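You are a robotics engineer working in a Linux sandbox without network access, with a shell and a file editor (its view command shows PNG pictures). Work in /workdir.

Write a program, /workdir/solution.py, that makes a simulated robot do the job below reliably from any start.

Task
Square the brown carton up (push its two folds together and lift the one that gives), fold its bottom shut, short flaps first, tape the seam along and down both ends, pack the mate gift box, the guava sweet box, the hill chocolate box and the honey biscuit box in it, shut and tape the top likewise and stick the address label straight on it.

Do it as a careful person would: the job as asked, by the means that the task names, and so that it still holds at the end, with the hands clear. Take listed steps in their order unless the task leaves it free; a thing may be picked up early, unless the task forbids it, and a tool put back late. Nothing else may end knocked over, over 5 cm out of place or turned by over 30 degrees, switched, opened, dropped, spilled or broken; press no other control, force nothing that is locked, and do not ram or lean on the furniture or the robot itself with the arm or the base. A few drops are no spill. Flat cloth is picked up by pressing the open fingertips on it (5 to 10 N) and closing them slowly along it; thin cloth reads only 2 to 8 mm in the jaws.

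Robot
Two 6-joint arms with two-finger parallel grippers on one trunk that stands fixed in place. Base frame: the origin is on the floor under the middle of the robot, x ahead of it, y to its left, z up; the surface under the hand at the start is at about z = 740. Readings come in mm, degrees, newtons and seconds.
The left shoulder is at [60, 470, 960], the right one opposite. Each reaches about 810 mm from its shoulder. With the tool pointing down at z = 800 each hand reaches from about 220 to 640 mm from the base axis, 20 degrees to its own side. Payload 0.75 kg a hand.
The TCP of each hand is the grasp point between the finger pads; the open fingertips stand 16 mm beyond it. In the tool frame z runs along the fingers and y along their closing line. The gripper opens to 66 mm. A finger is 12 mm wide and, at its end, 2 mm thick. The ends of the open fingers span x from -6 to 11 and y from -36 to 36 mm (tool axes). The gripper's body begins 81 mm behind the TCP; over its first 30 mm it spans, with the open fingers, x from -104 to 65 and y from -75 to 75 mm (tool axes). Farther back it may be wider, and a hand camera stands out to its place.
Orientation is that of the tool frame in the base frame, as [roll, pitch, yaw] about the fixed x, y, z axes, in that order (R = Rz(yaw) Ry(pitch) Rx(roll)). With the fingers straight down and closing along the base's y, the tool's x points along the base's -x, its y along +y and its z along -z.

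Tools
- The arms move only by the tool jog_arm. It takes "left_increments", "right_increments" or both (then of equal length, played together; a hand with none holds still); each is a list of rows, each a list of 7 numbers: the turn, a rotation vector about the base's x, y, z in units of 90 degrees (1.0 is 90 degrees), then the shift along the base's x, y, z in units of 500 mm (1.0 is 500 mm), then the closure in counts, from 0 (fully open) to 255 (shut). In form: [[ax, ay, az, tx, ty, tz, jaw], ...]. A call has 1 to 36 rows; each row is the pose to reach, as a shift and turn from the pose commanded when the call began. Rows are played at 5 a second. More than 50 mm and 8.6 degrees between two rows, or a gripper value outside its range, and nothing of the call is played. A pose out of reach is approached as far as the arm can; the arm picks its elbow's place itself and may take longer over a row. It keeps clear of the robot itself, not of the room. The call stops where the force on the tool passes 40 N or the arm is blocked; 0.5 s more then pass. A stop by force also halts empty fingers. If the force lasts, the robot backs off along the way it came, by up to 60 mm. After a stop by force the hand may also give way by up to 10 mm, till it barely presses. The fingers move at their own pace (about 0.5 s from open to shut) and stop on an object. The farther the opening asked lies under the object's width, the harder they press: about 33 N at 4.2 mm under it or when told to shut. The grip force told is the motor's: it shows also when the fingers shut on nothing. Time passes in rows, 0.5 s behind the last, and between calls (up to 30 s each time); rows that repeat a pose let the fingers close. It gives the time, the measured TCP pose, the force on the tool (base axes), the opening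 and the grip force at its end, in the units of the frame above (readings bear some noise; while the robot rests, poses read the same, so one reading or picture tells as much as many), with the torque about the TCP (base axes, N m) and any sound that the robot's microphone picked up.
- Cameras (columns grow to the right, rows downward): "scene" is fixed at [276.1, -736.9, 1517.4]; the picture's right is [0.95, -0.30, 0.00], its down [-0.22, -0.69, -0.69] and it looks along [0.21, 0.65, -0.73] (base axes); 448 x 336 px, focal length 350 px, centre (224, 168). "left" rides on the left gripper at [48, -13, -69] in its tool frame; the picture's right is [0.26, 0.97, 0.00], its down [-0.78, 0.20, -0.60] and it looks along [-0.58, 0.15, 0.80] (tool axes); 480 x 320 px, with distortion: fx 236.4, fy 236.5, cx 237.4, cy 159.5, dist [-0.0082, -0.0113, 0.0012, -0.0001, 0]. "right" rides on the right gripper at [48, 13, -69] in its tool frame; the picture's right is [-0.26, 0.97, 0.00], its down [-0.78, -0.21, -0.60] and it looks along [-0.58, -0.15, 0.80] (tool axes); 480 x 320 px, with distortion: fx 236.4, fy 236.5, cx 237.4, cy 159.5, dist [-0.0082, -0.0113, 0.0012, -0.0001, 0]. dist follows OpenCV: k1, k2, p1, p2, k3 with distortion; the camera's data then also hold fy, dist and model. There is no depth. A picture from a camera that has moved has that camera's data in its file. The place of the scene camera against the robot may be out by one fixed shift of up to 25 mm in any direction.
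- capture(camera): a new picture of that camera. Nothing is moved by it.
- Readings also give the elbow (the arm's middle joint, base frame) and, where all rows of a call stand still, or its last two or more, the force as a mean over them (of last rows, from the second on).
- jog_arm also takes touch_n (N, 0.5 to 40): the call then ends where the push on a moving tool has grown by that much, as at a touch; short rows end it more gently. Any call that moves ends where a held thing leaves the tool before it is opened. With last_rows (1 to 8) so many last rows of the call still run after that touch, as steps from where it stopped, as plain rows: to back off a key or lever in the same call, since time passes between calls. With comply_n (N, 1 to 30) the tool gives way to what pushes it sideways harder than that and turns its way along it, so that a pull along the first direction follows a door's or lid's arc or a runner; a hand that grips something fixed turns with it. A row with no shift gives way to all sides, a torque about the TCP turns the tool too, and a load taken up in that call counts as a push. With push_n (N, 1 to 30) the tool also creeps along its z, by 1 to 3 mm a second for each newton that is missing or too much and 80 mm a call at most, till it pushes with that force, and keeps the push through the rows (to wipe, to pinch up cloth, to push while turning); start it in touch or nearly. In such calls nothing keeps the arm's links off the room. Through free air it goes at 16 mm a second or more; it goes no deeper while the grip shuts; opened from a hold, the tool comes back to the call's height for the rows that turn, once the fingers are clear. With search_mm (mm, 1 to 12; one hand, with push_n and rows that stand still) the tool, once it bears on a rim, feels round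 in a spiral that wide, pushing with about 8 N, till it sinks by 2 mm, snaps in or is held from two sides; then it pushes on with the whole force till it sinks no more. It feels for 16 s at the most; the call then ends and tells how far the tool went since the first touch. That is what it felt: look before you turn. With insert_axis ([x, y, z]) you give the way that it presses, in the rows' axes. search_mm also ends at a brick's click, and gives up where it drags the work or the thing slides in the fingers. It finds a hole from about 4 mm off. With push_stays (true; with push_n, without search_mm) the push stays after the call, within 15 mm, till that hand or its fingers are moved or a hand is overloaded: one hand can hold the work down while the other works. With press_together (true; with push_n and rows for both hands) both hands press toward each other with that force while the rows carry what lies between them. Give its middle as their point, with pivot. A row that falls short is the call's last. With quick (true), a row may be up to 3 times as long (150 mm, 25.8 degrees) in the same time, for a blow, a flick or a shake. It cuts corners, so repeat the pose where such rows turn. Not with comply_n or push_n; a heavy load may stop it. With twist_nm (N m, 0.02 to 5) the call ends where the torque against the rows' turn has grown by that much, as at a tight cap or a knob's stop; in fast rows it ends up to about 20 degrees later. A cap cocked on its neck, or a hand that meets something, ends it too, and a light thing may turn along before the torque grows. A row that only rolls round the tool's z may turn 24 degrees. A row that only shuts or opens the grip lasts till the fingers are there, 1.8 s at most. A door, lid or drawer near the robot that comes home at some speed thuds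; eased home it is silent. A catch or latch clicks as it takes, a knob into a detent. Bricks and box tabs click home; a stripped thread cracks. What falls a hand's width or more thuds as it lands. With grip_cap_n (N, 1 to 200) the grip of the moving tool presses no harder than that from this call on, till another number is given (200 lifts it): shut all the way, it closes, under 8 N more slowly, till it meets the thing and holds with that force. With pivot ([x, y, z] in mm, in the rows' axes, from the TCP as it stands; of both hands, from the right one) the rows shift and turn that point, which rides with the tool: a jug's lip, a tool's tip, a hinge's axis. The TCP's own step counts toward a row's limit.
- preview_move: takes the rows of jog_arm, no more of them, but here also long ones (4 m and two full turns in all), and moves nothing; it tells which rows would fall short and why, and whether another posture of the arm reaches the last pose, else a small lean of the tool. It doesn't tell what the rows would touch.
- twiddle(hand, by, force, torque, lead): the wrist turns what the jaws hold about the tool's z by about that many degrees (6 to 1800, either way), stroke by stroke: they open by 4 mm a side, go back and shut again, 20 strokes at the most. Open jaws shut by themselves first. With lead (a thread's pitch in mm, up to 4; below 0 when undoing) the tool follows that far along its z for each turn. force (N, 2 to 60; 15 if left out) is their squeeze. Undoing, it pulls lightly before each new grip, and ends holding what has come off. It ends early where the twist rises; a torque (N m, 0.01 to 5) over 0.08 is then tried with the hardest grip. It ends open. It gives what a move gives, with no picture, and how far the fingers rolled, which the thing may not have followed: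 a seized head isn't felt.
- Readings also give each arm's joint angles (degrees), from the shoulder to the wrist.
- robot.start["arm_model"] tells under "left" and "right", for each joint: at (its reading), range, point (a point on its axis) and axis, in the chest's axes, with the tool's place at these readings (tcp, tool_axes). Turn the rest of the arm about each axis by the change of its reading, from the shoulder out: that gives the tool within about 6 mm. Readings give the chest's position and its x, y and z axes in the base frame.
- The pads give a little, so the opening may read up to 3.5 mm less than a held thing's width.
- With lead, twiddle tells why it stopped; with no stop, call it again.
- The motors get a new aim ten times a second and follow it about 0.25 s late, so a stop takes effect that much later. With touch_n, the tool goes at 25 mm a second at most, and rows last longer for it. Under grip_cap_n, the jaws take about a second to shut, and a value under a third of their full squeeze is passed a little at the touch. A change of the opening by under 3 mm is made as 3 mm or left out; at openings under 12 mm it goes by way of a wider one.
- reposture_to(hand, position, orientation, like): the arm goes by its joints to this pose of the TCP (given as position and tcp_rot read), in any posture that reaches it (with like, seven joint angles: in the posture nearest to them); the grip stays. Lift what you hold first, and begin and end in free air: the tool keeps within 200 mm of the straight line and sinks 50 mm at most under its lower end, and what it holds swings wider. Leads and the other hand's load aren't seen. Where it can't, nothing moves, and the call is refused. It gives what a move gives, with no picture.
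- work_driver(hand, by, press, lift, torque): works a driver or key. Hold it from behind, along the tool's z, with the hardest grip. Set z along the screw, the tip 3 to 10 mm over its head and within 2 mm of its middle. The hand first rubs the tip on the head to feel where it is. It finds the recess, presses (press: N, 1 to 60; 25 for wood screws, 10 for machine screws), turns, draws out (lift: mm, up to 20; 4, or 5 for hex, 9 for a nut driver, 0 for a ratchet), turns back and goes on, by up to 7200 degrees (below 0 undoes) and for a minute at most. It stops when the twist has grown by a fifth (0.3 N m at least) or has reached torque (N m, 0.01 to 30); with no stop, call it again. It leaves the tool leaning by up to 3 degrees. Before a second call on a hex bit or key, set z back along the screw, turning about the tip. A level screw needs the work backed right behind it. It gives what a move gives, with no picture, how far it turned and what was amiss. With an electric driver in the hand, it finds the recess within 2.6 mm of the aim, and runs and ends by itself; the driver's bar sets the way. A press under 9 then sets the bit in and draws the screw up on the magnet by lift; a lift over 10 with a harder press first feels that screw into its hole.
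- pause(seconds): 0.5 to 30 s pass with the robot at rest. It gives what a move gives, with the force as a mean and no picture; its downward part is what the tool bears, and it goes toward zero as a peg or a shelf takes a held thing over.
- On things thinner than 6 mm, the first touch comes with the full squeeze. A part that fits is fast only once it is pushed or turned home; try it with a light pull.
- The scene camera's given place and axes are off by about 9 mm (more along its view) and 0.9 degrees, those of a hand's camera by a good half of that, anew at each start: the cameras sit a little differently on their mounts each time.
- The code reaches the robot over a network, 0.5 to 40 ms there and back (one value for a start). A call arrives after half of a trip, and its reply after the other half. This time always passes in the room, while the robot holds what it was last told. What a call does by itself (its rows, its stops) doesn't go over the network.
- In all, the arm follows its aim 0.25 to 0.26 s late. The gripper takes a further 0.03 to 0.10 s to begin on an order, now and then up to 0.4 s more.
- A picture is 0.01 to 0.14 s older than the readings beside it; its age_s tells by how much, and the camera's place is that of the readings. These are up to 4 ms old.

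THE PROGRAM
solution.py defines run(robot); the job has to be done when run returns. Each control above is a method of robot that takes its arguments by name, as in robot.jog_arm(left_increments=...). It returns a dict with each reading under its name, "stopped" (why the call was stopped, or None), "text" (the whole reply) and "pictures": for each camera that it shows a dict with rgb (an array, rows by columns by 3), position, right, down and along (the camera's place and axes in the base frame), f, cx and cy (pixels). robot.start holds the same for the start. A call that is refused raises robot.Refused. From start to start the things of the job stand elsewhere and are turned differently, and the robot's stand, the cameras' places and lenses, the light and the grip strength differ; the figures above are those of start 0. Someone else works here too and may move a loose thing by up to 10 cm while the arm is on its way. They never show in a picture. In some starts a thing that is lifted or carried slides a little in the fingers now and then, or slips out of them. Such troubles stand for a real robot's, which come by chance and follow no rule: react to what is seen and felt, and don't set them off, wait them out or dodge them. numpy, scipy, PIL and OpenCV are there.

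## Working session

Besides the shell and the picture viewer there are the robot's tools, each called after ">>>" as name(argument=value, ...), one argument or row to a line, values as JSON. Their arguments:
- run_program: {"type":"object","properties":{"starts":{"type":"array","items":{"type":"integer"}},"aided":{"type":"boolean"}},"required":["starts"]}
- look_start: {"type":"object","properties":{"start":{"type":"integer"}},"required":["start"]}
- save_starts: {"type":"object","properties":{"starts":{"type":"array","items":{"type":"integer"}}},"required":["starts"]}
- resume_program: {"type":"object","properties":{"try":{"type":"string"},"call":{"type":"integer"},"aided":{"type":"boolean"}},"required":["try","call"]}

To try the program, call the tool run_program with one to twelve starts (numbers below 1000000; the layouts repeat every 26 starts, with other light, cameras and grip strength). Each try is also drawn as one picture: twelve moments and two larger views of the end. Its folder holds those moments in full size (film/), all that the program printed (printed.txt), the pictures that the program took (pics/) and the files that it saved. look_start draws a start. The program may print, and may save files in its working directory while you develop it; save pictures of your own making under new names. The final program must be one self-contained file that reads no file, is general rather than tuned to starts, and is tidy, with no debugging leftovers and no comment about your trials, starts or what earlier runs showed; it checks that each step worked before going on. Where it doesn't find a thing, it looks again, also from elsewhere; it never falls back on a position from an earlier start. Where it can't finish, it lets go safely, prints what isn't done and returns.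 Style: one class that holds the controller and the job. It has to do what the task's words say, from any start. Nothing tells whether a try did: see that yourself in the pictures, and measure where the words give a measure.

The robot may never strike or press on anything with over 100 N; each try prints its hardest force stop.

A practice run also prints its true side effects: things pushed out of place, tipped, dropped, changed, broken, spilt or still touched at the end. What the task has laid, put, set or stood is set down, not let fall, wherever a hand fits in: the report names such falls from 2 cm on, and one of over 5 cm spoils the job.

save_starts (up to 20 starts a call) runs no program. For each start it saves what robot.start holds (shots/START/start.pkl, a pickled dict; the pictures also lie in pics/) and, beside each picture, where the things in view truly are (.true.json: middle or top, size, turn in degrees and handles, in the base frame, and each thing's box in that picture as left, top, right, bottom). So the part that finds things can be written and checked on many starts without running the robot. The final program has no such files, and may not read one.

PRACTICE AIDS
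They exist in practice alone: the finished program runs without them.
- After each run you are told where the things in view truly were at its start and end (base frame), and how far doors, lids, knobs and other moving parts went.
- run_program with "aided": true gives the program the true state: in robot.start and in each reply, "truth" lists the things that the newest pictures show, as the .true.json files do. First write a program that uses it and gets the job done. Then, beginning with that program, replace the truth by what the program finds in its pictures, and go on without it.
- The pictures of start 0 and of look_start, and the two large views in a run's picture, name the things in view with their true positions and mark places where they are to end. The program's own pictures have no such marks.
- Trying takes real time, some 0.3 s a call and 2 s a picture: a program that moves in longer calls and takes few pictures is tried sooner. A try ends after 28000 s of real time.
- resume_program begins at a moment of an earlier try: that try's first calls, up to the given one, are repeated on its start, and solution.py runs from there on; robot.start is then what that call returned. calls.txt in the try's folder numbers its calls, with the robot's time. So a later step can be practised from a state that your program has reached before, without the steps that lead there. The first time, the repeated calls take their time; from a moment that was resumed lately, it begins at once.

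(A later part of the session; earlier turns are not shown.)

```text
truly, at the end (base frame, mm): brown carton middle [408.0, -10.0, 792.0], turned -20.0 degrees; address label middle [395.0, -46.0, 845.0], turned -108.0 degrees; brown carton back top flap middle [367.0, -134.0, 843.0], turned to 90.2 degrees (shut 90.0, open 0.0); brown carton back wall middle [352.0, -174.0, 792.0], turned to 91.3 degrees (shut 90.0, open 0.0); brown carton right top flap middle [453.0, -120.0, 839.0], turned to 90.0 degrees (shut 90.0, open 0.0); brown carton front top flap middle [393.0, -50.0, 843.0], turned to 90.2 degrees (shut 90.0, open 0.0); brown carton left top flap middle [306.0, -64.0, 839.0], turned to 90.0 degrees (shut 90.0, open 0.0); brown carton left wall middle [265.0, -51.0, 792.0], turned to 88.7 degrees (shut 90.0, open 0.0); brown carton right wall middle [494.0, -134.0, 792.0], turned to 88.7 degrees (shut 90.0, open 0.0); red tape gun middle [545.0, -447.0, 769.0], turned 16.0 degrees
truly, parts that move: brown carton left bottom flap turns from 90 (shut) to 0 (open) degrees: 0 at the start, -0.4 to 111.3 on the way, 89.7 at the end; brown carton front bottom flap turns from 90 (shut) to 0 (open) degrees: 0 at the start, -1.3 to 90.3 on the way, 90 at the end; brown carton left wall turns from 90 (shut) to 0 (open) degrees: 2 at the start, 2 to 135 on the way, 88.7 at the end; brown carton back bottom flap turns from 90 (shut) to 0 (open) degrees: 0 at the start, -1.4 to 90.2 on the way, 90 at the end; brown carton left top flap turns from 90 (shut) to 0 (open) degrees: 0 at the start, -2.3 to 99 on the way, 90 at the end; brown carton back wall turns from 90 (shut) to 0 (open) degrees: 178 at the start, 45 to 178 on the way, 91.3 at the end; brown carton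 front top flap turns from 90 (shut) to 0 (open) degrees: 0 at the start, 0 to 90.3 on the way, 90.2 at the end; brown carton back top flap turns from 90 (shut) to 0 (open) degrees: 0 at the start, -0.8 to 90.3 on the way, 90.2 at the end
== step 0 find the things: call 0, sim 0, wall 0
== step 1 make room: call 15, sim 11, wall 39
== step 2 square the carton up: call 24, sim 27, wall 83
== step 3 stand it up: call 57, sim 76, wall 267
== step 4 fold the short bottom flaps: call 68, sim 97, wall 338
== step 5 fold the long bottom flaps: call 81, sim 113, wall 401
== step 6 tape the bottom: call 92, sim 140, wall 498
== step 7 turn it over: call 144, sim 243, wall 920
== step 8 pack the boxes: call 176, sim 284, wall 1111
== step 9 fold the short top flaps: call 225, sim 357, wall 1323
== step 10 fold the long top flaps: call 238, sim 373, wall 1386
== step 11 tape the top: call 249, sim 400, wall 1476
== step 12 stick the label on: call 293, sim 490, wall 1779
== end: call 320, sim 532, wall 1931 {'jog_arm': 1830, 'capture': 69, 'reposture_to': 11}

start 29: the program ran to its end; ended at 573 s after 369 calls; force stops 0; side effects: none; picture: runs/105_start29/film.png
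truly, at the start (base frame, mm): mate gift box middle [324.0, -43.0, 760.0], turned 24.0 degrees; brown carton inside top [431.0, -261.0, 828.0], turned -83.0 degrees; guava sweet box middle [347.0, 118.0, 757.0], turned 129.0 degrees; hill chocolate box middle [494.0, -44.0, 753.0], turned 0.0 degrees; honey biscuit box middle [519.0, 78.0, 760.0], turned -84.0 degrees; address label middle [623.0, -37.0, 815.0], turned -88.0 degrees; brown carton left bottom flap middle [382.0, -232.0, 749.0], turned to 0.0 degrees (shut 90.0, open 0.0); brown carton front bottom flap middle [382.0, -267.0, 742.0], turned to 0.0 degrees (shut 90.0, open 0.0); brown carton left wall middle [471.0, -221.0, 749.0], turned to 2.0 degrees (shut 90.0, open 0.0); brown carton back bottom flap middle [404.0, -436.0, 752.0], turned to 0.0 degrees (shut 90.0, open 0.0); green perch middle [415.0, 770.0, 761.0], turned 0.0 degrees; brown carton back wall middle [497.0, -424.0, 752.0], turned to 178.0 degrees (shut 90.0, open 0.0); brown carton left top flap middle [560.0, -209.0, 749.0], turned to 0.0 degrees (shut 90.0, open 0.0); brown carton right bottom flap middle [412.0, -470.0, 745.0], turned to -0.0 degrees (shut 90.0, open 0.0); brown carton front top flap middle [569.0, -244.0, 742.0], turned to 0.0 degrees (shut 90.0, open 0.0); brown carton right wall middle [501.0, -459.0, 745.0], turned to 2.0 degrees (shut 90.0, open 0.0)
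truly, at the end (base frame, mm): brown carton middle [410.0, -2.0, 792.0], turned -21.0 degrees; address label middle [395.0, -39.0, 845.0], turned -111.0 degrees; brown carton back top flap middle [369.0, -126.0, 843.0], turned to 90.2 degrees (shut 90.0, open 0.0); brown carton back wall middle [353.0, -167.0, 792.0], turned to 92.1 degrees (shut 90.0, open 0.0); brown carton front top flap middle [395.0, -43.0, 843.0], turned to 90.3 degrees (shut 90.0, open 0.0); brown carton left top flap middle [309.0, -55.0, 839.0], turned to 90.0 degrees (shut 90.0, open 0.0); brown carton right top flap middle [455.0, -114.0, 839.0], turned to 90.0 degrees (shut 90.0, open 0.0); brown carton left wall middle [268.0, -41.0, 792.0], turned to 87.9 degrees (shut 90.0, open 0.0); brown carton right wall middle [495.0, -128.0, 792.0], turned to 87.9 degrees (shut 90.0, open 0.0)
truly, parts that move: brown carton left bottom flap turns from 90 (shut) to 0 (open) degrees: 0 at the start, -0.3 to 99.5 on the way, 89.7 at the end; brown carton front bottom flap turns from 90 (shut) to 0 (open) degrees: 0 at the start, -4.6 to 90.3 on the way, 90 at the end; brown carton left wall turns from 90 (shut) to 0 (open) degrees: 2 at the start, 2 to 135 on the way, 87.9 at the end; brown carton back bottom flap turns from 90 (shut) to 0 (open) degrees: 0 at the start, -4.4 to 90.3 on the way, 90 at the end; brown carton back wall turns from 90 (shut) to 0 (open) degrees: 178 at the start, 45 to 178 on the way, 92.1 at the end; brown carton left top flap turns from 90 (shut) to 0 (open) degrees: 0 at the start, -1.2 to 101.1 on the way, 90 at the end; brown carton right bottom flap turns from 90 (shut) to 0 (open) degrees: -0 at the start, -0.1 to 109 on the way, 89.7 at the end; brown carton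 front top flap turns from 90 (shut) to 0 (open) degrees: 0 at the start, -0.7 to 90.3 on the way, 90.3 at the end
== step 0 find the things: call 0, sim 0, wall 0
== step 1 make room: call 15, sim 11, wall 40
== step 2 square the carton up: call 54, sim 64, wall 189
== step 3 stand it up: call 108, sim 135, wall 438
== step 4 fold the short bottom flaps: call 118, sim 155, wall 502
== step 5 fold the long bottom flaps: call 131, sim 170, wall 562
== step 6 tape the bottom: call 141, sim 196, wall 653
== step 7 turn it over: call 186, sim 288, wall 1028
== step 8 pack the boxes: call 219, sim 328, wall 1222
== step 9 fold the short top flaps: call 272, sim 402, wall 1433
== step 10 fold the long top flaps: call 285, sim 417, wall 1493
== step 11 tape the top: call 295, sim 443, wall 1575
== step 12 stick the label on: call 341, sim 534, wall 1876
== end: call 369, sim 573, wall 2012 {'jog_arm': 1903, 'capture': 70, 'reposture_to': 12}

start 33: the program ran to its end; ended at 542 s after 329 calls; force stops 0; side effects: none; picture: runs/105_start33/film.png
truly, at the start (base frame, mm): brown carton middle [439.0, -205.0, 742.0], turned -92.0 degrees; mate gift box middle [318.0, -27.0, 760.0], turned -4.0 degrees; brown carton inside top [394.0, -203.0, 828.0], turned -92.0 degrees; guava sweet box middle [358.0, 186.0, 757.0], turned -2.0 degrees; hill chocolate box middle [471.0, 8.0, 753.0], turned -81.0 degrees; honey biscuit box middle [355.0, 84.0, 760.0], turned 12.0 degrees; address label middle [572.0, 84.0, 815.0], turned -86.0 degrees; brown carton left bottom flap middle [350.0, -167.0, 749.0], turned to 0.0 degrees (shut 90.0, open 0.0); brown carton front bottom flap middle [345.0, -202.0, 742.0], turned to 0.0 degrees (shut 90.0, open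 0.0); brown carton left wall middle [440.0, -170.0, 749.0], turned to 2.0 degrees (shut 90.0, open 0.0); label feeder middle [598.0, 86.0, 777.0], turned -86.0 degrees; brown carton back bottom flap middle [339.0, -371.0, 752.0], turned to 0.0 degrees (shut 90.0, open 0.0); brown carton left top flap middle [530.0, -173.0, 749.0], turned to 0.0 degrees (shut 90.0, open 0.0); brown carton back wall middle [433.0, -374.0, 752.0], turned to 178.0 degrees (shut 90.0, open 0.0); brown carton front top flap middle [533.0, -208.0, 742.0], turned to 0.0 degrees (shut 90.0, open 0.0); brown carton back top flap middle [527.0, -378.0, 752.0], turned to 0.0 degrees (shut 90.0, open 0.0)
truly, at the end (base frame, mm): brown carton middle [422.0, -7.0, 792.0], turned -21.0 degrees; address label middle [409.0, -45.0, 845.0], turned -112.0 degrees; brown carton back top flap middle [381.0, -131.0, 843.0], turned to 90.2 degrees (shut 90.0, open 0.0); brown carton back wall middle [366.0, -172.0, 792.0], turned to 92.1 degrees (shut 90.0, open 0.0); brown carton front top flap middle [407.0, -48.0, 843.0], turned to 90.2 degrees (shut 90.0, open 0.0); brown carton right top flap middle [467.0, -119.0, 839.0], turned to 89.9 degrees (shut 90.0, open 0.0); brown carton left top flap middle [321.0, -60.0, 839.0], turned to 89.9 degrees (shut 90.0, open 0.0); brown carton left wall middle [280.0, -46.0, 792.0], turned to 87.9 degrees (shut 90.0, open 0.0); brown carton right wall middle [508.0, -133.0, 792.0], turned to 87.9 degrees (shut 90.0, open 0.0)
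truly, parts that move: brown carton left bottom flap turns from 90 (shut) to 0 (open) degrees: 0 at the start, -0.3 to 104.7 on the way, 89.7 at the end; brown carton front bottom flap turns from 90 (shut) to 0 (open) degrees: 0 at the start, -3.6 to 90.3 on the way, 90 at the end; brown carton left wall turns from 90 (shut) to 0 (open) degrees: 2 at the start, 2 to 135 on the way, 87.9 at the end; brown carton back bottom flap turns from 90 (shut) to 0 (open) degrees: 0 at the start, -3.7 to 90.3 on the way, 90 at the end; brown carton left top flap turns from 90 (shut) to 0 (open) degrees: 0 at the start, 0 to 101 on the way, 89.9 at the end; brown carton back wall turns from 90 (shut) to 0 (open) degrees: 178 at the start, 45 to 178 on the way, 92.1 at the end; brown carton front top flap turns from 90 (shut) to 0 (open) degrees: 0 at the start, -0.7 to 90.3 on the way, 90.2 at the end; brown carton back top flap turns from 90 (shut) to 0 (open) degrees: 0 at the start, -0.9 to 90.3 on the way, 90.2 at the end
== step 0 find the things: call 0, sim 0, wall 0
== step 1 make room: call 15, sim 10, wall 40
== step 2 square the carton up: call 43, sim 50, wall 143
== step 3 stand it up: call 75, sim 96, wall 321
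== step 4 fold the short bottom flaps: call 86, sim 116, wall 389
== step 5 fold the long bottom flaps: call 99, sim 132, wall 451
== step 6 tape the bottom: call 109, sim 158, wall 545
== step 7 turn it over: call 155, sim 256, wall 931
== step 8 pack the boxes: call 187, sim 296, wall 1120
== step 9 fold the short top flaps: call 235, sim 366, wall 1336
== step 10 fold the long top flaps: call 248, sim 382, wall 1401
== step 11 tape the top: call 258, sim 409, wall 1500
== step 12 stick the label on: call 303, sim 502, wall 1791
== end: call 329, sim 542, wall 1931 {'jog_arm': 1826, 'capture': 69, 'reposture_to': 13}

start 34: the program ran to its end; ended at 603 s after 373 calls; force stops 0; side effects: none; picture: runs/105_start34/film.png
truly, at the start (base frame, mm): brown carton middle [380.0, -300.0, 742.0], turned -79.0 degrees; mate gift box middle [313.0, -84.0, 760.0], turned 12.0 degrees; brown carton inside top [336.0, -309.0, 828.0], turned -79.0 degrees; guava sweet box middle [387.0, 151.0, 757.0], turned 157.0 degrees; hill chocolate box middle [454.0, -103.0, 753.0], turned -156.0 degrees; honey biscuit box middle [456.0, 20.0, 760.0], turned 30.0 degrees; address label middle [613.0, -59.0, 815.0], turned -62.0 degrees; brown carton left wall middle [373.0, -266.0, 749.0], turned to 2.0 degrees (shut 90.0, open 0.0); brown carton front top flap middle [472.0, -282.0, 742.0], turned to 0.0 degrees (shut 90.0, open 0.0); brown carton back wall middle [413.0, -467.0, 752.0], turned to 178.0 degrees (shut 90.0, open 0.0); brown carton left top flap middle [462.0, -248.0, 749.0], turned to 0.0 degrees (shut 90.0, open 0.0); brown carton back top flap middle [505.0, -449.0, 752.0], turned to 0.0 degrees (shut 90.0, open 0.0); brown carton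 front bottom flap middle [288.0, -318.0, 742.0], turned to 0.0 degrees (shut 90.0, open 0.0); brown carton left bottom flap middle [285.0, -283.0, 749.0], turned to 0.0 degrees (shut 90.0, open 0.0); brown carton back bottom flap middle [321.0, -485.0, 752.0], turned to 0.0 degrees (shut 90.0, open 0.0); brown carton right bottom flap middle [332.0, -519.0, 745.0], turned to -0.0 degrees (shut 90.0, open 0.0)
truly, at the end (base frame, mm): brown carton middle [431.0, -34.0, 792.0], turned -25.0 degrees; address label middle [415.0, -61.0, 845.0], turned -113.0 degrees; brown carton back top flap middle [377.0, -153.0, 843.0], turned to 90.2 degrees (shut 90.0, open 0.0); brown carton back wall middle [359.0, -192.0, 792.0], turned to 90.1 degrees (shut 90.0, open 0.0); brown carton right top flap middle [466.0, -146.0, 839.0], turned to 89.9 degrees (shut 90.0, open 0.0); brown carton left top flap middle [323.0, -81.0, 839.0], turned to 89.9 degrees (shut 90.0, open 0.0); brown carton front top flap middle [413.0, -74.0, 843.0], turned to 90.2 degrees (shut 90.0, open 0.0); brown carton right wall middle [506.0, -164.0, 792.0], turned to 89.9 degrees (shut 90.0, open 0.0); brown carton left wall middle [284.0, -63.0, 792.0], turned to 89.9 degrees (shut 90.0, open 0.0)
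truly, parts that move: brown carton left wall turns from 90 (shut) to 0 (open) degrees: 2 at the start, 2 to 135 on the way, 89.9 at the end; brown carton front top flap turns from 90 (shut) to 0 (open) degrees: 0 at the start, -0.3 to 90.2 on the way, 90.2 at the end; brown carton back wall turns from 90 (shut) to 0 (open) degrees: 178 at the start, 45 to 178 on the way, 90.1 at the end; brown carton left top flap turns from 90 (shut) to 0 (open) degrees: 0 at the start, -0.5 to 101.1 on the way, 89.9 at the end; brown carton back top flap turns from 90 (shut) to 0 (open) degrees: 0 at the start, -1.4 to 90.3 on the way, 90.2 at the end; brown carton front bottom flap turns from 90 (shut) to 0 (open) degrees: 0 at the start, -5 to 90.3 on the way, 90 at the end; brown carton left bottom flap turns from 90 (shut) to 0 (open) degrees: 0 at the start, -0.2 to 99.9 on the way, 89.7 at the end; brown carton back bottom flap turns from 90 (shut) to 0 (open) degrees: 0 at the start, -4.8 to 90.3 on the way, 90 at the end
== step 0 find the things: call 0, sim 0, wall 0
== step 1 make room: call 15, sim 11, wall 39
== step 2 square the carton up: call 64, sim 86, wall 256
== step 3 stand it up: call 118, sim 159, wall 490
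== step 4 fold the short bottom flaps: call 128, sim 179, wall 553
== step 5 fold the long bottom flaps: call 141, sim 195, wall 613
== step 6 tape the bottom: call 152, sim 221, wall 711
== step 7 turn it over: call 197, sim 314, wall 1111
== step 8 pack the boxes: call 229, sim 355, wall 1282
== step 9 fold the short top flaps: call 278, sim 428, wall 1462
== step 10 fold the long top flaps: call 291, sim 445, wall 1515
== step 11 tape the top: call 301, sim 471, wall 1599
== step 12 stick the label on: call 346, sim 563, wall 1926
== end: call 373, sim 603, wall 2104 {'jog_arm': 1990, 'capture': 75, 'reposture_to': 13}

start 45: the program ran to its end; ended at 865 s after 513 calls; force stops 0; side effects: none; picture: runs/105_start45/film.png
truly, at the start (base frame, mm): brown carton middle [408.0, -221.0, 742.0], turned -66.0 degrees; mate gift box middle [266.0, 100.0, 760.0], turned 93.0 degrees; brown carton inside top [368.0, -239.0, 828.0], turned -66.0 degrees; guava sweet box middle [317.0, -18.0, 757.0], turned 32.0 degrees; hill chocolate box middle [373.0, 202.0, 753.0], turned 66.0 degrees; honey biscuit box middle [446.0, -2.0, 760.0], turned -9.0 degrees; address label middle [594.0, -27.0, 815.0], turned -120.0 degrees; brown carton front bottom flap middle [323.0, -260.0, 742.0], turned to 0.0 degrees (shut 90.0, open 0.0); brown carton left bottom flap middle [312.0, -226.0, 749.0], turned to 0.0 degrees (shut 90.0, open 0.0); brown carton back bottom flap middle [393.0, -414.0, 752.0], turned to 0.0 degrees (shut 90.0, open 0.0); brown carton left wall middle [394.0, -189.0, 749.0], turned to 2.0 degrees (shut 90.0, open 0.0); brown carton back wall middle [478.0, -376.0, 752.0], turned to 178.0 degrees (shut 90.0, open 0.0);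 brown carton front top flap middle [494.0, -182.0, 742.0], turned to 0.0 degrees (shut 90.0, open 0.0); brown carton left top flap middle [476.0, -152.0, 749.0], turned to 0.0 degrees (shut 90.0, open 0.0); brown carton back top flap middle [564.0, -337.0, 752.0], turned to 0.0 degrees (shut 90.0, open 0.0); red tape gun middle [467.0, -588.0, 769.0], turned 25.0 degrees
truly, at the end (base frame, mm): brown carton middle [392.0, -2.0, 792.0], turned -23.0 degrees; address label middle [374.0, -42.0, 845.0], turned -113.0 degrees; brown carton back top flap middle [347.0, -124.0, 843.0], turned to 90.2 degrees (shut 90.0, open 0.0); brown carton front top flap middle [375.0, -42.0, 843.0], turned to 90.2 degrees (shut 90.0, open 0.0); brown carton back wall middle [330.0, -164.0, 792.0], turned to 92.2 degrees (shut 90.0, open 0.0); brown carton right top flap middle [433.0, -115.0, 839.0], turned to 90.0 degrees (shut 90.0, open 0.0); brown carton left top flap middle [289.0, -51.0, 839.0], turned to 90.0 degrees (shut 90.0, open 0.0); brown carton left wall middle [249.0, -36.0, 792.0], turned to 87.8 degrees (shut 90.0, open 0.0); brown carton right wall middle [473.0, -131.0, 792.0], turned to 87.8 degrees (shut 90.0, open 0.0)
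truly, parts that move: brown carton front bottom flap turns from 90 (shut) to 0 (open) degrees: 0 at the start, -3.8 to 90.3 on the way, 90 at the end; brown carton left bottom flap turns from 90 (shut) to 0 (open) degrees: 0 at the start, 0 to 106.2 on the way, 89.7 at the end; brown carton back bottom flap turns from 90 (shut) to 0 (open) degrees: 0 at the start, -3.5 to 90.3 on the way, 90 at the end; brown carton left wall turns from 90 (shut) to 0 (open) degrees: 2 at the start, 2 to 135 on the way, 87.8 at the end; brown carton back wall turns from 90 (shut) to 0 (open) degrees: 178 at the start, 45 to 178 on the way, 92.2 at the end; brown carton front top flap turns from 90 (shut) to 0 (open) degrees: 0 at the start, -2.9 to 90.3 on the way, 90.2 at the end; brown carton left top flap turns from 90 (shut) to 0 (open) degrees: 0 at the start, 0 to 100.8 on the way, 90 at the end; brown carton back top flap turns from 90 (shut) to 0 (open) degrees: 0 at the start, -1.4 to 90.3 on the way, 90.2 at the end
== step 0 find the things: call 0, sim 0, wall 0
== step 1 make room: call 15, sim 10, wall 37
== step 2 square the carton up: call 60, sim 65, wall 201
== step 3 stand it up: call 104, sim 124, wall 404
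== step 4 fold the short bottom flaps: call 115, sim 144, wall 471
== step 5 fold the long bottom flaps: call 128, sim 159, wall 530
== step 6 tape the bottom: call 138, sim 185, wall 621
== step 7 turn it over: call 319, sim 565, wall 1968
== step 8 pack the boxes: call 351, sim 605, wall 2132
== step 9 fold the short top flaps: call 403, sim 678, wall 2345
== step 10 fold the long top flaps: call 416, sim 694, wall 2411
== step 11 tape the top: call 427, sim 720, wall 2510
== step 12 stick the label on: call 486, sim 826, wall 2896
== end: call 513, sim 865, wall 3027 {'jog_arm': 2893, 'capture': 93, 'reposture_to': 12}

start 32: the program ran to its end; ended at 543 s after 338 calls; force stops 0; side effects: none; picture: runs/105_start32/film.png
truly, at the start (base frame, mm): brown carton middle [370.0, -215.0, 742.0], turned -90.0 degrees; mate gift box middle [280.0, -25.0, 760.0], turned 0.0 degrees; brown carton inside top [325.0, -215.0, 828.0], turned -90.0 degrees; guava sweet box middle [307.0, 71.0, 757.0], turned -127.0 degrees; hill chocolate box middle [415.0, -25.0, 753.0], turned 0.0 degrees; honey biscuit box middle [456.0, 152.0, 760.0], turned 101.0 degrees; address label middle [540.0, 30.0, 815.0], turned -90.0 degrees; label feeder middle [566.0, 30.0, 777.0], turned -90.0 degrees; brown carton left wall middle [370.0, -180.0, 749.0], turned to 2.0 degrees (shut 90.0, open 0.0); brown carton left bottom flap middle [280.0, -180.0, 749.0], turned to 0.0 degrees (shut 90.0, open 0.0); brown carton front bottom flap middle [276.0, -215.0, 742.0], turned to 0.0 degrees (shut 90.0, open 0.0); brown carton back wall middle [370.0, -385.0, 752.0], turned to 178.0 degrees (shut 90.0, open 0.0); brown carton left top flap middle [460.0, -180.0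, 749.0], turned to 0.0 degrees (shut 90.0, open 0.0); brown carton back bottom flap middle [276.0, -385.0, 752.0], turned to 0.0 degrees (shut 90.0, open 0.0); brown carton front top flap middle [464.0, -215.0, 742.0], turned to 0.0 degrees (shut 90.0, open 0.0); brown carton back top flap middle [464.0, -385.0, 752.0], turned to 0.0 degrees (shut 90.0, open 0.0)
truly, at the end (base frame, mm): brown carton middle [416.0, -13.0, 792.0], turned -22.0 degrees; address label middle [401.0, -44.0, 845.0], turned -111.0 degrees; brown carton back top flap middle [372.0, -136.0, 843.0], turned to 90.2 degrees (shut 90.0, open 0.0); brown carton back wall middle [356.0, -176.0, 792.0], turned to 91.6 degrees (shut 90.0, open 0.0); brown carton right top flap middle [458.0, -125.0, 839.0], turned to 90.0 degrees (shut 90.0, open 0.0); brown carton front top flap middle [400.0, -53.0, 843.0], turned to 90.2 degrees (shut 90.0, open 0.0); brown carton left top flap middle [313.0, -65.0, 839.0], turned to 90.0 degrees (shut 90.0, open 0.0); brown carton left wall middle [272.0, -50.0, 792.0], turned to 88.4 degrees (shut 90.0, open 0.0); brown carton right wall middle [499.0, -140.0, 792.0], turned to 88.4 degrees (shut 90.0, open 0.0); label feeder middle [555.0, 35.0, 777.0], turned -94.0 degrees
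truly, parts that move: brown carton left wall turns from 90 (shut) to 0 (open) degrees: 2 at the start, 2 to 135 on the way, 88.4 at the end; brown carton left bottom flap turns from 90 (shut) to 0 (open) degrees: 0 at the start, 0 to 104.4 on the way, 89.7 at the end; brown carton front bottom flap turns from 90 (shut) to 0 (open) degrees: 0 at the start, -5.6 to 90.3 on the way, 90 at the end; brown carton back wall turns from 90 (shut) to 0 (open) degrees: 178 at the start, 45 to 178 on the way, 91.6 at the end; brown carton left top flap turns from 90 (shut) to 0 (open) degrees: 0 at the start, 0 to 101 on the way, 90 at the end; brown carton back bottom flap turns from 90 (shut) to 0 (open) degrees: 0 at the start, -5.7 to 90.3 on the way, 90 at the end; brown carton front top flap turns from 90 (shut) to 0 (open) degrees: 0 at the start, -0.5 to 90.3 on the way, 90.2 at the end; brown carton back top flap turns from 90 (shut) to 0 (open) degrees: 0 at the start, -1.6 to 90.3 on the way, 90.2 at the end
== step 0 find the things: call 0, sim 0, wall 0
== step 1 make room: call 15, sim 11, wall 40
== step 2 square the carton up: call 43, sim 52, wall 145
== step 3 stand it up: call 67, sim 87, wall 311
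== step 4 fold the short bottom flaps: call 77, sim 106, wall 379
== step 5 fold the long bottom flaps: call 90, sim 122, wall 442
== step 6 tape the bottom: call 100, sim 147, wall 537
== step 7 turn it over: call 147, sim 242, wall 918
== step 8 pack the boxes: call 179, sim 282, wall 1109
== step 9 fold the short top flaps: call 239, sim 367, wall 1372
== step 10 fold the long top flaps: call 252, sim 383, wall 1439
== step 11 tape the top: call 263, sim 410, wall 1535
== step 12 stick the label on: call 307, sim 499, wall 1833
== end: call 338, sim 543, wall 1988 {'jog_arm': 1884, 'capture': 70, 'reposture_to': 12}

start 52: the program ran to its end; ended at 552 s after 342 calls; force stops 0; side effects: none; picture: runs/105_start52/film.png
truly, at the start (base frame, mm): mate gift box middle [330.0, 25.0, 760.0], turned 0.0 degrees; brown carton inside top [375.0, -165.0, 828.0], turned -90.0 degrees; guava sweet box middle [326.0, 167.0, 757.0], turned 131.0 degrees; hill chocolate box middle [481.0, 93.0, 753.0], turned -162.0 degrees; honey biscuit box middle [497.0, 194.0, 760.0], turned -89.0 degrees; address label middle [590.0, 80.0, 815.0], turned -90.0 degrees; brown carton left bottom flap middle [330.0, -130.0, 749.0], turned to 0.0 degrees (shut 90.0, open 0.0); brown carton front bottom flap middle [326.0, -165.0, 742.0], turned to 0.0 degrees (shut 90.0, open 0.0); brown carton left wall middle [420.0, -130.0, 749.0], turned to 2.0 degrees (shut 90.0, open 0.0); green perch middle [415.0, 870.0, 761.0], turned 0.0 degrees; brown carton left top flap middle [510.0, -130.0, 749.0], turned to 0.0 degrees (shut 90.0, open 0.0); brown carton back bottom flap middle [326.0, -335.0, 752.0], turned to 0.0 degrees (shut 90.0, open 0.0); brown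 carton front top flap middle [514.0, -165.0, 742.0], turned to 0.0 degrees (shut 90.0, open 0.0); brown carton back wall middle [420.0, -335.0, 752.0], turned to 178.0 degrees (shut 90.0, open 0.0); green perch middle [415.0, 940.0, 761.0], turned 0.0 degrees; brown carton back top flap middle [514.0, -335.0, 752.0], turned to 0.0 degrees (shut 90.0, open 0.0)
truly, at the end (base frame, mm): brown carton middle [415.0, -7.0, 792.0], turned -20.0 degrees; address label middle [403.0, -39.0, 845.0], turned -110.0 degrees; brown carton back top flap middle [376.0, -132.0, 843.0], turned to 90.2 degrees (shut 90.0, open 0.0); brown carton back wall middle [361.0, -172.0, 792.0], turned to 92.2 degrees (shut 90.0, open 0.0); brown carton front top flap middle [400.0, -48.0, 843.0], turned to 90.2 degrees (shut 90.0, open 0.0); brown carton left top flap middle [315.0, -61.0, 839.0], turned to 89.9 degrees (shut 90.0, open 0.0); brown carton right top flap middle [462.0, -118.0, 839.0], turned to 89.9 degrees (shut 90.0, open 0.0); brown carton left wall middle [274.0, -48.0, 792.0], turned to 87.8 degrees (shut 90.0, open 0.0); brown carton right wall middle [502.0, -132.0, 792.0], turned to 87.8 degrees (shut 90.0, open 0.0)
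truly, parts that move: brown carton left bottom flap turns from 90 (shut) to 0 (open) degrees: 0 at the start, 0 to 96.4 on the way, 89.7 at the end; brown carton front bottom flap turns from 90 (shut) to 0 (open) degrees: 0 at the start, -5.3 to 90.3 on the way, 90 at the end; brown carton left wall turns from 90 (shut) to 0 (open) degrees: 2 at the start, 2 to 135 on the way, 87.8 at the end; brown carton left top flap turns from 90 (shut) to 0 (open) degrees: 0 at the start, -0.3 to 101.2 on the way, 89.9 at the end; brown carton back bottom flap turns from 90 (shut) to 0 (open) degrees: 0 at the start, -4.6 to 90.3 on the way, 90 at the end; brown carton front top flap turns from 90 (shut) to 0 (open) degrees: 0 at the start, 0 to 90.2 on the way, 90.2 at the end; brown carton back wall turns from 90 (shut) to 0 (open) degrees: 178 at the start, 45 to 178 on the way, 92.2 at the end; brown carton back top flap turns from 90 (shut) to 0 (open) degrees: 0 at the start, 0 to 90.3 on the way, 90.2 at the end
== step 0 find the things: call 0, sim 0, wall 0
== step 1 make room: call 15, sim 11, wall 40
== step 2 square the carton up: call 44, sim 54, wall 164
== step 3 stand it up: call 78, sim 102, wall 337
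== step 4 fold the short bottom flaps: call 89, sim 122, wall 406
== step 5 fold the long bottom flaps: call 102, sim 138, wall 467
== step 6 tape the bottom: call 113, sim 164, wall 558
== step 7 turn it over: call 163, sim 262, wall 960
== step 8 pack the boxes: call 195, sim 303, wall 1152
== step 9 fold the short top flaps: call 247, sim 378, wall 1372
== step 10 fold the long top flaps: call 260, sim 395, wall 1439
== step 11 tape the top: call 270, sim 422, wall 1518
== step 12 stick the label on: call 316, sim 513, wall 1811
== end: call 342, sim 552, wall 1948 {'jog_arm': 1845, 'capture': 70, 'reposture_to': 13}
```

```bash
cd /workdir; python3 tr9.py 105 | cut -c1-230; python3 tr8.py 105 | sed -E 's/\| [0-9]+ [-0-9 ]+ t[0-9]+ w[0-9.]+ ff([0-9]+)/\1/g' | cut -c1-150
```

```text
105_27 #152 -12/-7 (aim 4) -0/3 0/5 -0/6 -0/6 (aim 1) (aim -4) |3/15@89[90 90]
105_27 #307 -11/-9 (aim 4) -1/1 -3/1 -4/3 -3/2 (aim 17) (aim 27) (aim 27) |-7/80@59[90 89]
105_27 #363 -7/-8 (aim 0) -4/-4 -4/-5 -3/-2 -3/-3 (aim 15) (aim 6) |2/32@-55[90 89] |19/54@-29[90 90]
105_27 #447 -8/-9 (aim 3) -3/-2 -3/-2 -4/-0 -2/-1 (aim 8) (aim 5) |5/46@-36[90 90]
105_29 #151 -2/-10 (aim -3) 1/-6 -0/-7 2/-4 3/-4 (aim -4) |-0/-6@92[90 90]
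105_29 #306 -1/-10 (aim -6) -2/-11 -3/-14 -2/-10 -4/-11 (aim -2) |2/-4@95[90 90]
105_30 #150 13/-10 (aim -11) 17/-9 15/-8 13/-9 12/-10 (aim -11) (aim 5) |0/-14@97[90 90]
105_30 #305 14/-7 (aim -13) 5/-17 10/-11 4/-15 2/-17 (aim 1) |-2/-10@100[90 90]
105_32 #109 10/-5 (aim -14) 2/-13 3/-12 3/-12 4/-10 (aim -8) (aim 2) |-3/-14@100[90 90]
105_32 #273 1/-7 (aim -10) -5/-10 -5/-11 -4/-10 -4/-11 (aim -4) |-1/-5@103[90 90]
105_33 #118 -2/-8 (aim -5) -2/-8 -2/-6 -2/-5 0/-4 (aim -5) |-1/-2@92[90 90]
105_33 #268 5/-7 (aim -10) -0/-14 1/-13 2/-13 1/-12 (aim -2) |0/-9@94[90 90]
105_34 #161 -11/-7 (aim 4) 1/4 1/5 3/6 1/5 (aim -4) |-2/3@92[90 90]
105_34 #311 -13/-10 (aim 2) -1/0 -2/-1 -3/0 -5/0 (aim -1) |-4/3@96[90 90]
105_38 #109 -22/-4 (aim 9) -7/12 -7/12 -6/14 -4/14 (aim -4) |2/15@96[90 90]
105_38 #258 -18/1 (aim 7) -5/15 -6/14 -8/13 -7/14 (aim -2) |4/17@94[90 90]
105_42 #111 -7/4 (aim 3) 1/12 -2/11 -0/12 -2/12 (aim -6) |1/12@94[90 90]
105_42 #286 -10/-0 (aim 1) -4/5 -4/5 -4/6 -3/6 (aim -4) |1/10@94[90 90]
105_45 #147 11/-6 (aim -12) 6/-12 6/-11 5/-10 5/-11 (aim -5) |5/-11@87[90 90]
105_45 #189 2/-7 (aim -6) 2/-4 5/-3 2/-3 2/-3 (aim 5) |5/7@88[90 90]
105_45 #234 22/-9 (aim -25) 5/-24 7/-23 6/-23 6/-24 (aim -17) (aim 4) |-3/-30@89[90 90]
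105_45 #281 12/-4 (aim -11) 7/-7 6/-8 1/-12 4/-11 (aim -12) (aim 1) |-0/-12@89[90 90]
105_45 #450 5/-7 (aim -11) -3/-15 -2/-14 -2/-12 -2/-12 (aim -3) |1/-9@92[90 90]
105_47 #132 -5/2 (aim -5) 1/9 0/9 -0/9 1/9 (aim -9) (aim -1) |-2/-1@97[90 90]
105_47 #286 -0/3 (aim -11) -2/2 -4/2 0/5 -3/3 (aim -7) |-2/-4@100[90 90]
105_49 #123 -17/1 (aim 3) -5/12 -4/13 -5/14 -2/15 (aim -3) |-2/13@94[90 90]
105_49 #279 -11/-1 (aim -0) -6/4 -6/5 -7/6 -4/7 (aim -1) |1/10@96[90 90]
105_52 #124 11/-6 (aim -11) 8/-8 11/-6 9/-6 8/-7 (aim -12) (aim 2) |-4/-18@96[90 90]
105_52 #281 12/-7 (aim -14) 1/-15 -0/-17 4/-14 3/-13 (aim -5) |4/-17@93[90 90]
105_27 #152 21 cut 1.00 1.00
105_27 #307 21 cut
105_27 #363 20 21 cut
105_27 #447 21 cut 1.00 0.00
105_29 #151 28 cut 1.00 1.00
105_29 #306 28 cut 1.00 1.00
105_30 #150 23 cut 1.00 1.00
105_30 #305 23 cut 1.00 1.00
105_32 #109 33 cut 1.00 1.00
105_32 #273 33 cut 1.00 1.00
105_33 #118 27 cut 1.00 1.00
105_33 #268 27 cut 1.00 1.00
105_34 #161 31 cut 1.00 1.00
105_34 #311 31 cut 1.00 1.00
105_38 #109 33 cut 1.00 1.00
105_38 #258 33 cut 1.00 1.00
105_42 #111 32 cut 1.00 1.00
105_42 #286 33 cut 1.00 1.00
105_45 #147 28 cut
105_45 #189 28 cut
105_45 #234 28 cut
105_45 #281 29 cut 1.00 1.00
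105_45 #450 28 cut cut 1.00 1.00
105_47 #132 24 cut 1.00 1.00
105_47 #286 24 cut 1.00 1.00
105_49 #123 27 cut 1.00 1.00
105_49 #279 27 cut 1.00 1.00
105_52 #124 21 cut 1.00 1.00
105_52 #281 21 cut 1.00 1.00
```

```bash
cd /workdir; ls; wc -l src/*.py job.py; cat solution.py
```

```text
__pycache__
build.sh
calib.py
calib2.py
calib3.py
calres.pkl
calres2.pkl
cam.py
clr.py
colst.py
colst2.py
crop.py
dev.py
devrun.py
dry.py
ed.py
fric.py
fric2.py
fric3.py
gf.py
gm.py
grip_view.py
job.py
job_098.py
job_101.py
job_102.py
job_104.py
job_105.py
kin.py
lg.py
mall.sh
mock.py
mont.py
off.py
ovl.py
ow.sh
pics
runs
sag.py
sag2.py
shots
solution.py
sq.sh
src
src_088
src_094
src_098
src_101
src_101b
src_102
src_104
src_105
start0
stiff.py
stiff2.py
t1.py
t2.py
t_box.py
t_cal.py
t_gun.py
t_gun2.py
t_leaf.py
t_ped.py
t_via.py
tf.py
tp.sh
tq.sh
tr.py
tr10.py
tr11.py
tr2.py
tr3.py
tr4.py
tr5.py
tr6.py
tr7.py
tr8.py
tr9.py
view
vis.py
vv.py
vw.py
   313 src/a_head.py
   245 src/b_move.py
   160 src/c_see.py
   311 src/d_start.py
   232 src/e_open.py
   141 src/f_flaps.py
   292 src/g_tape.py
    85 src/h_pack.py
    76 src/i_label.py
    39 src/z_tail.py
  1894 job.py
  3788 total
import sys; sys.path.insert(0,"/workdir")
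from devrun import *
def run(robot): main(robot)
```

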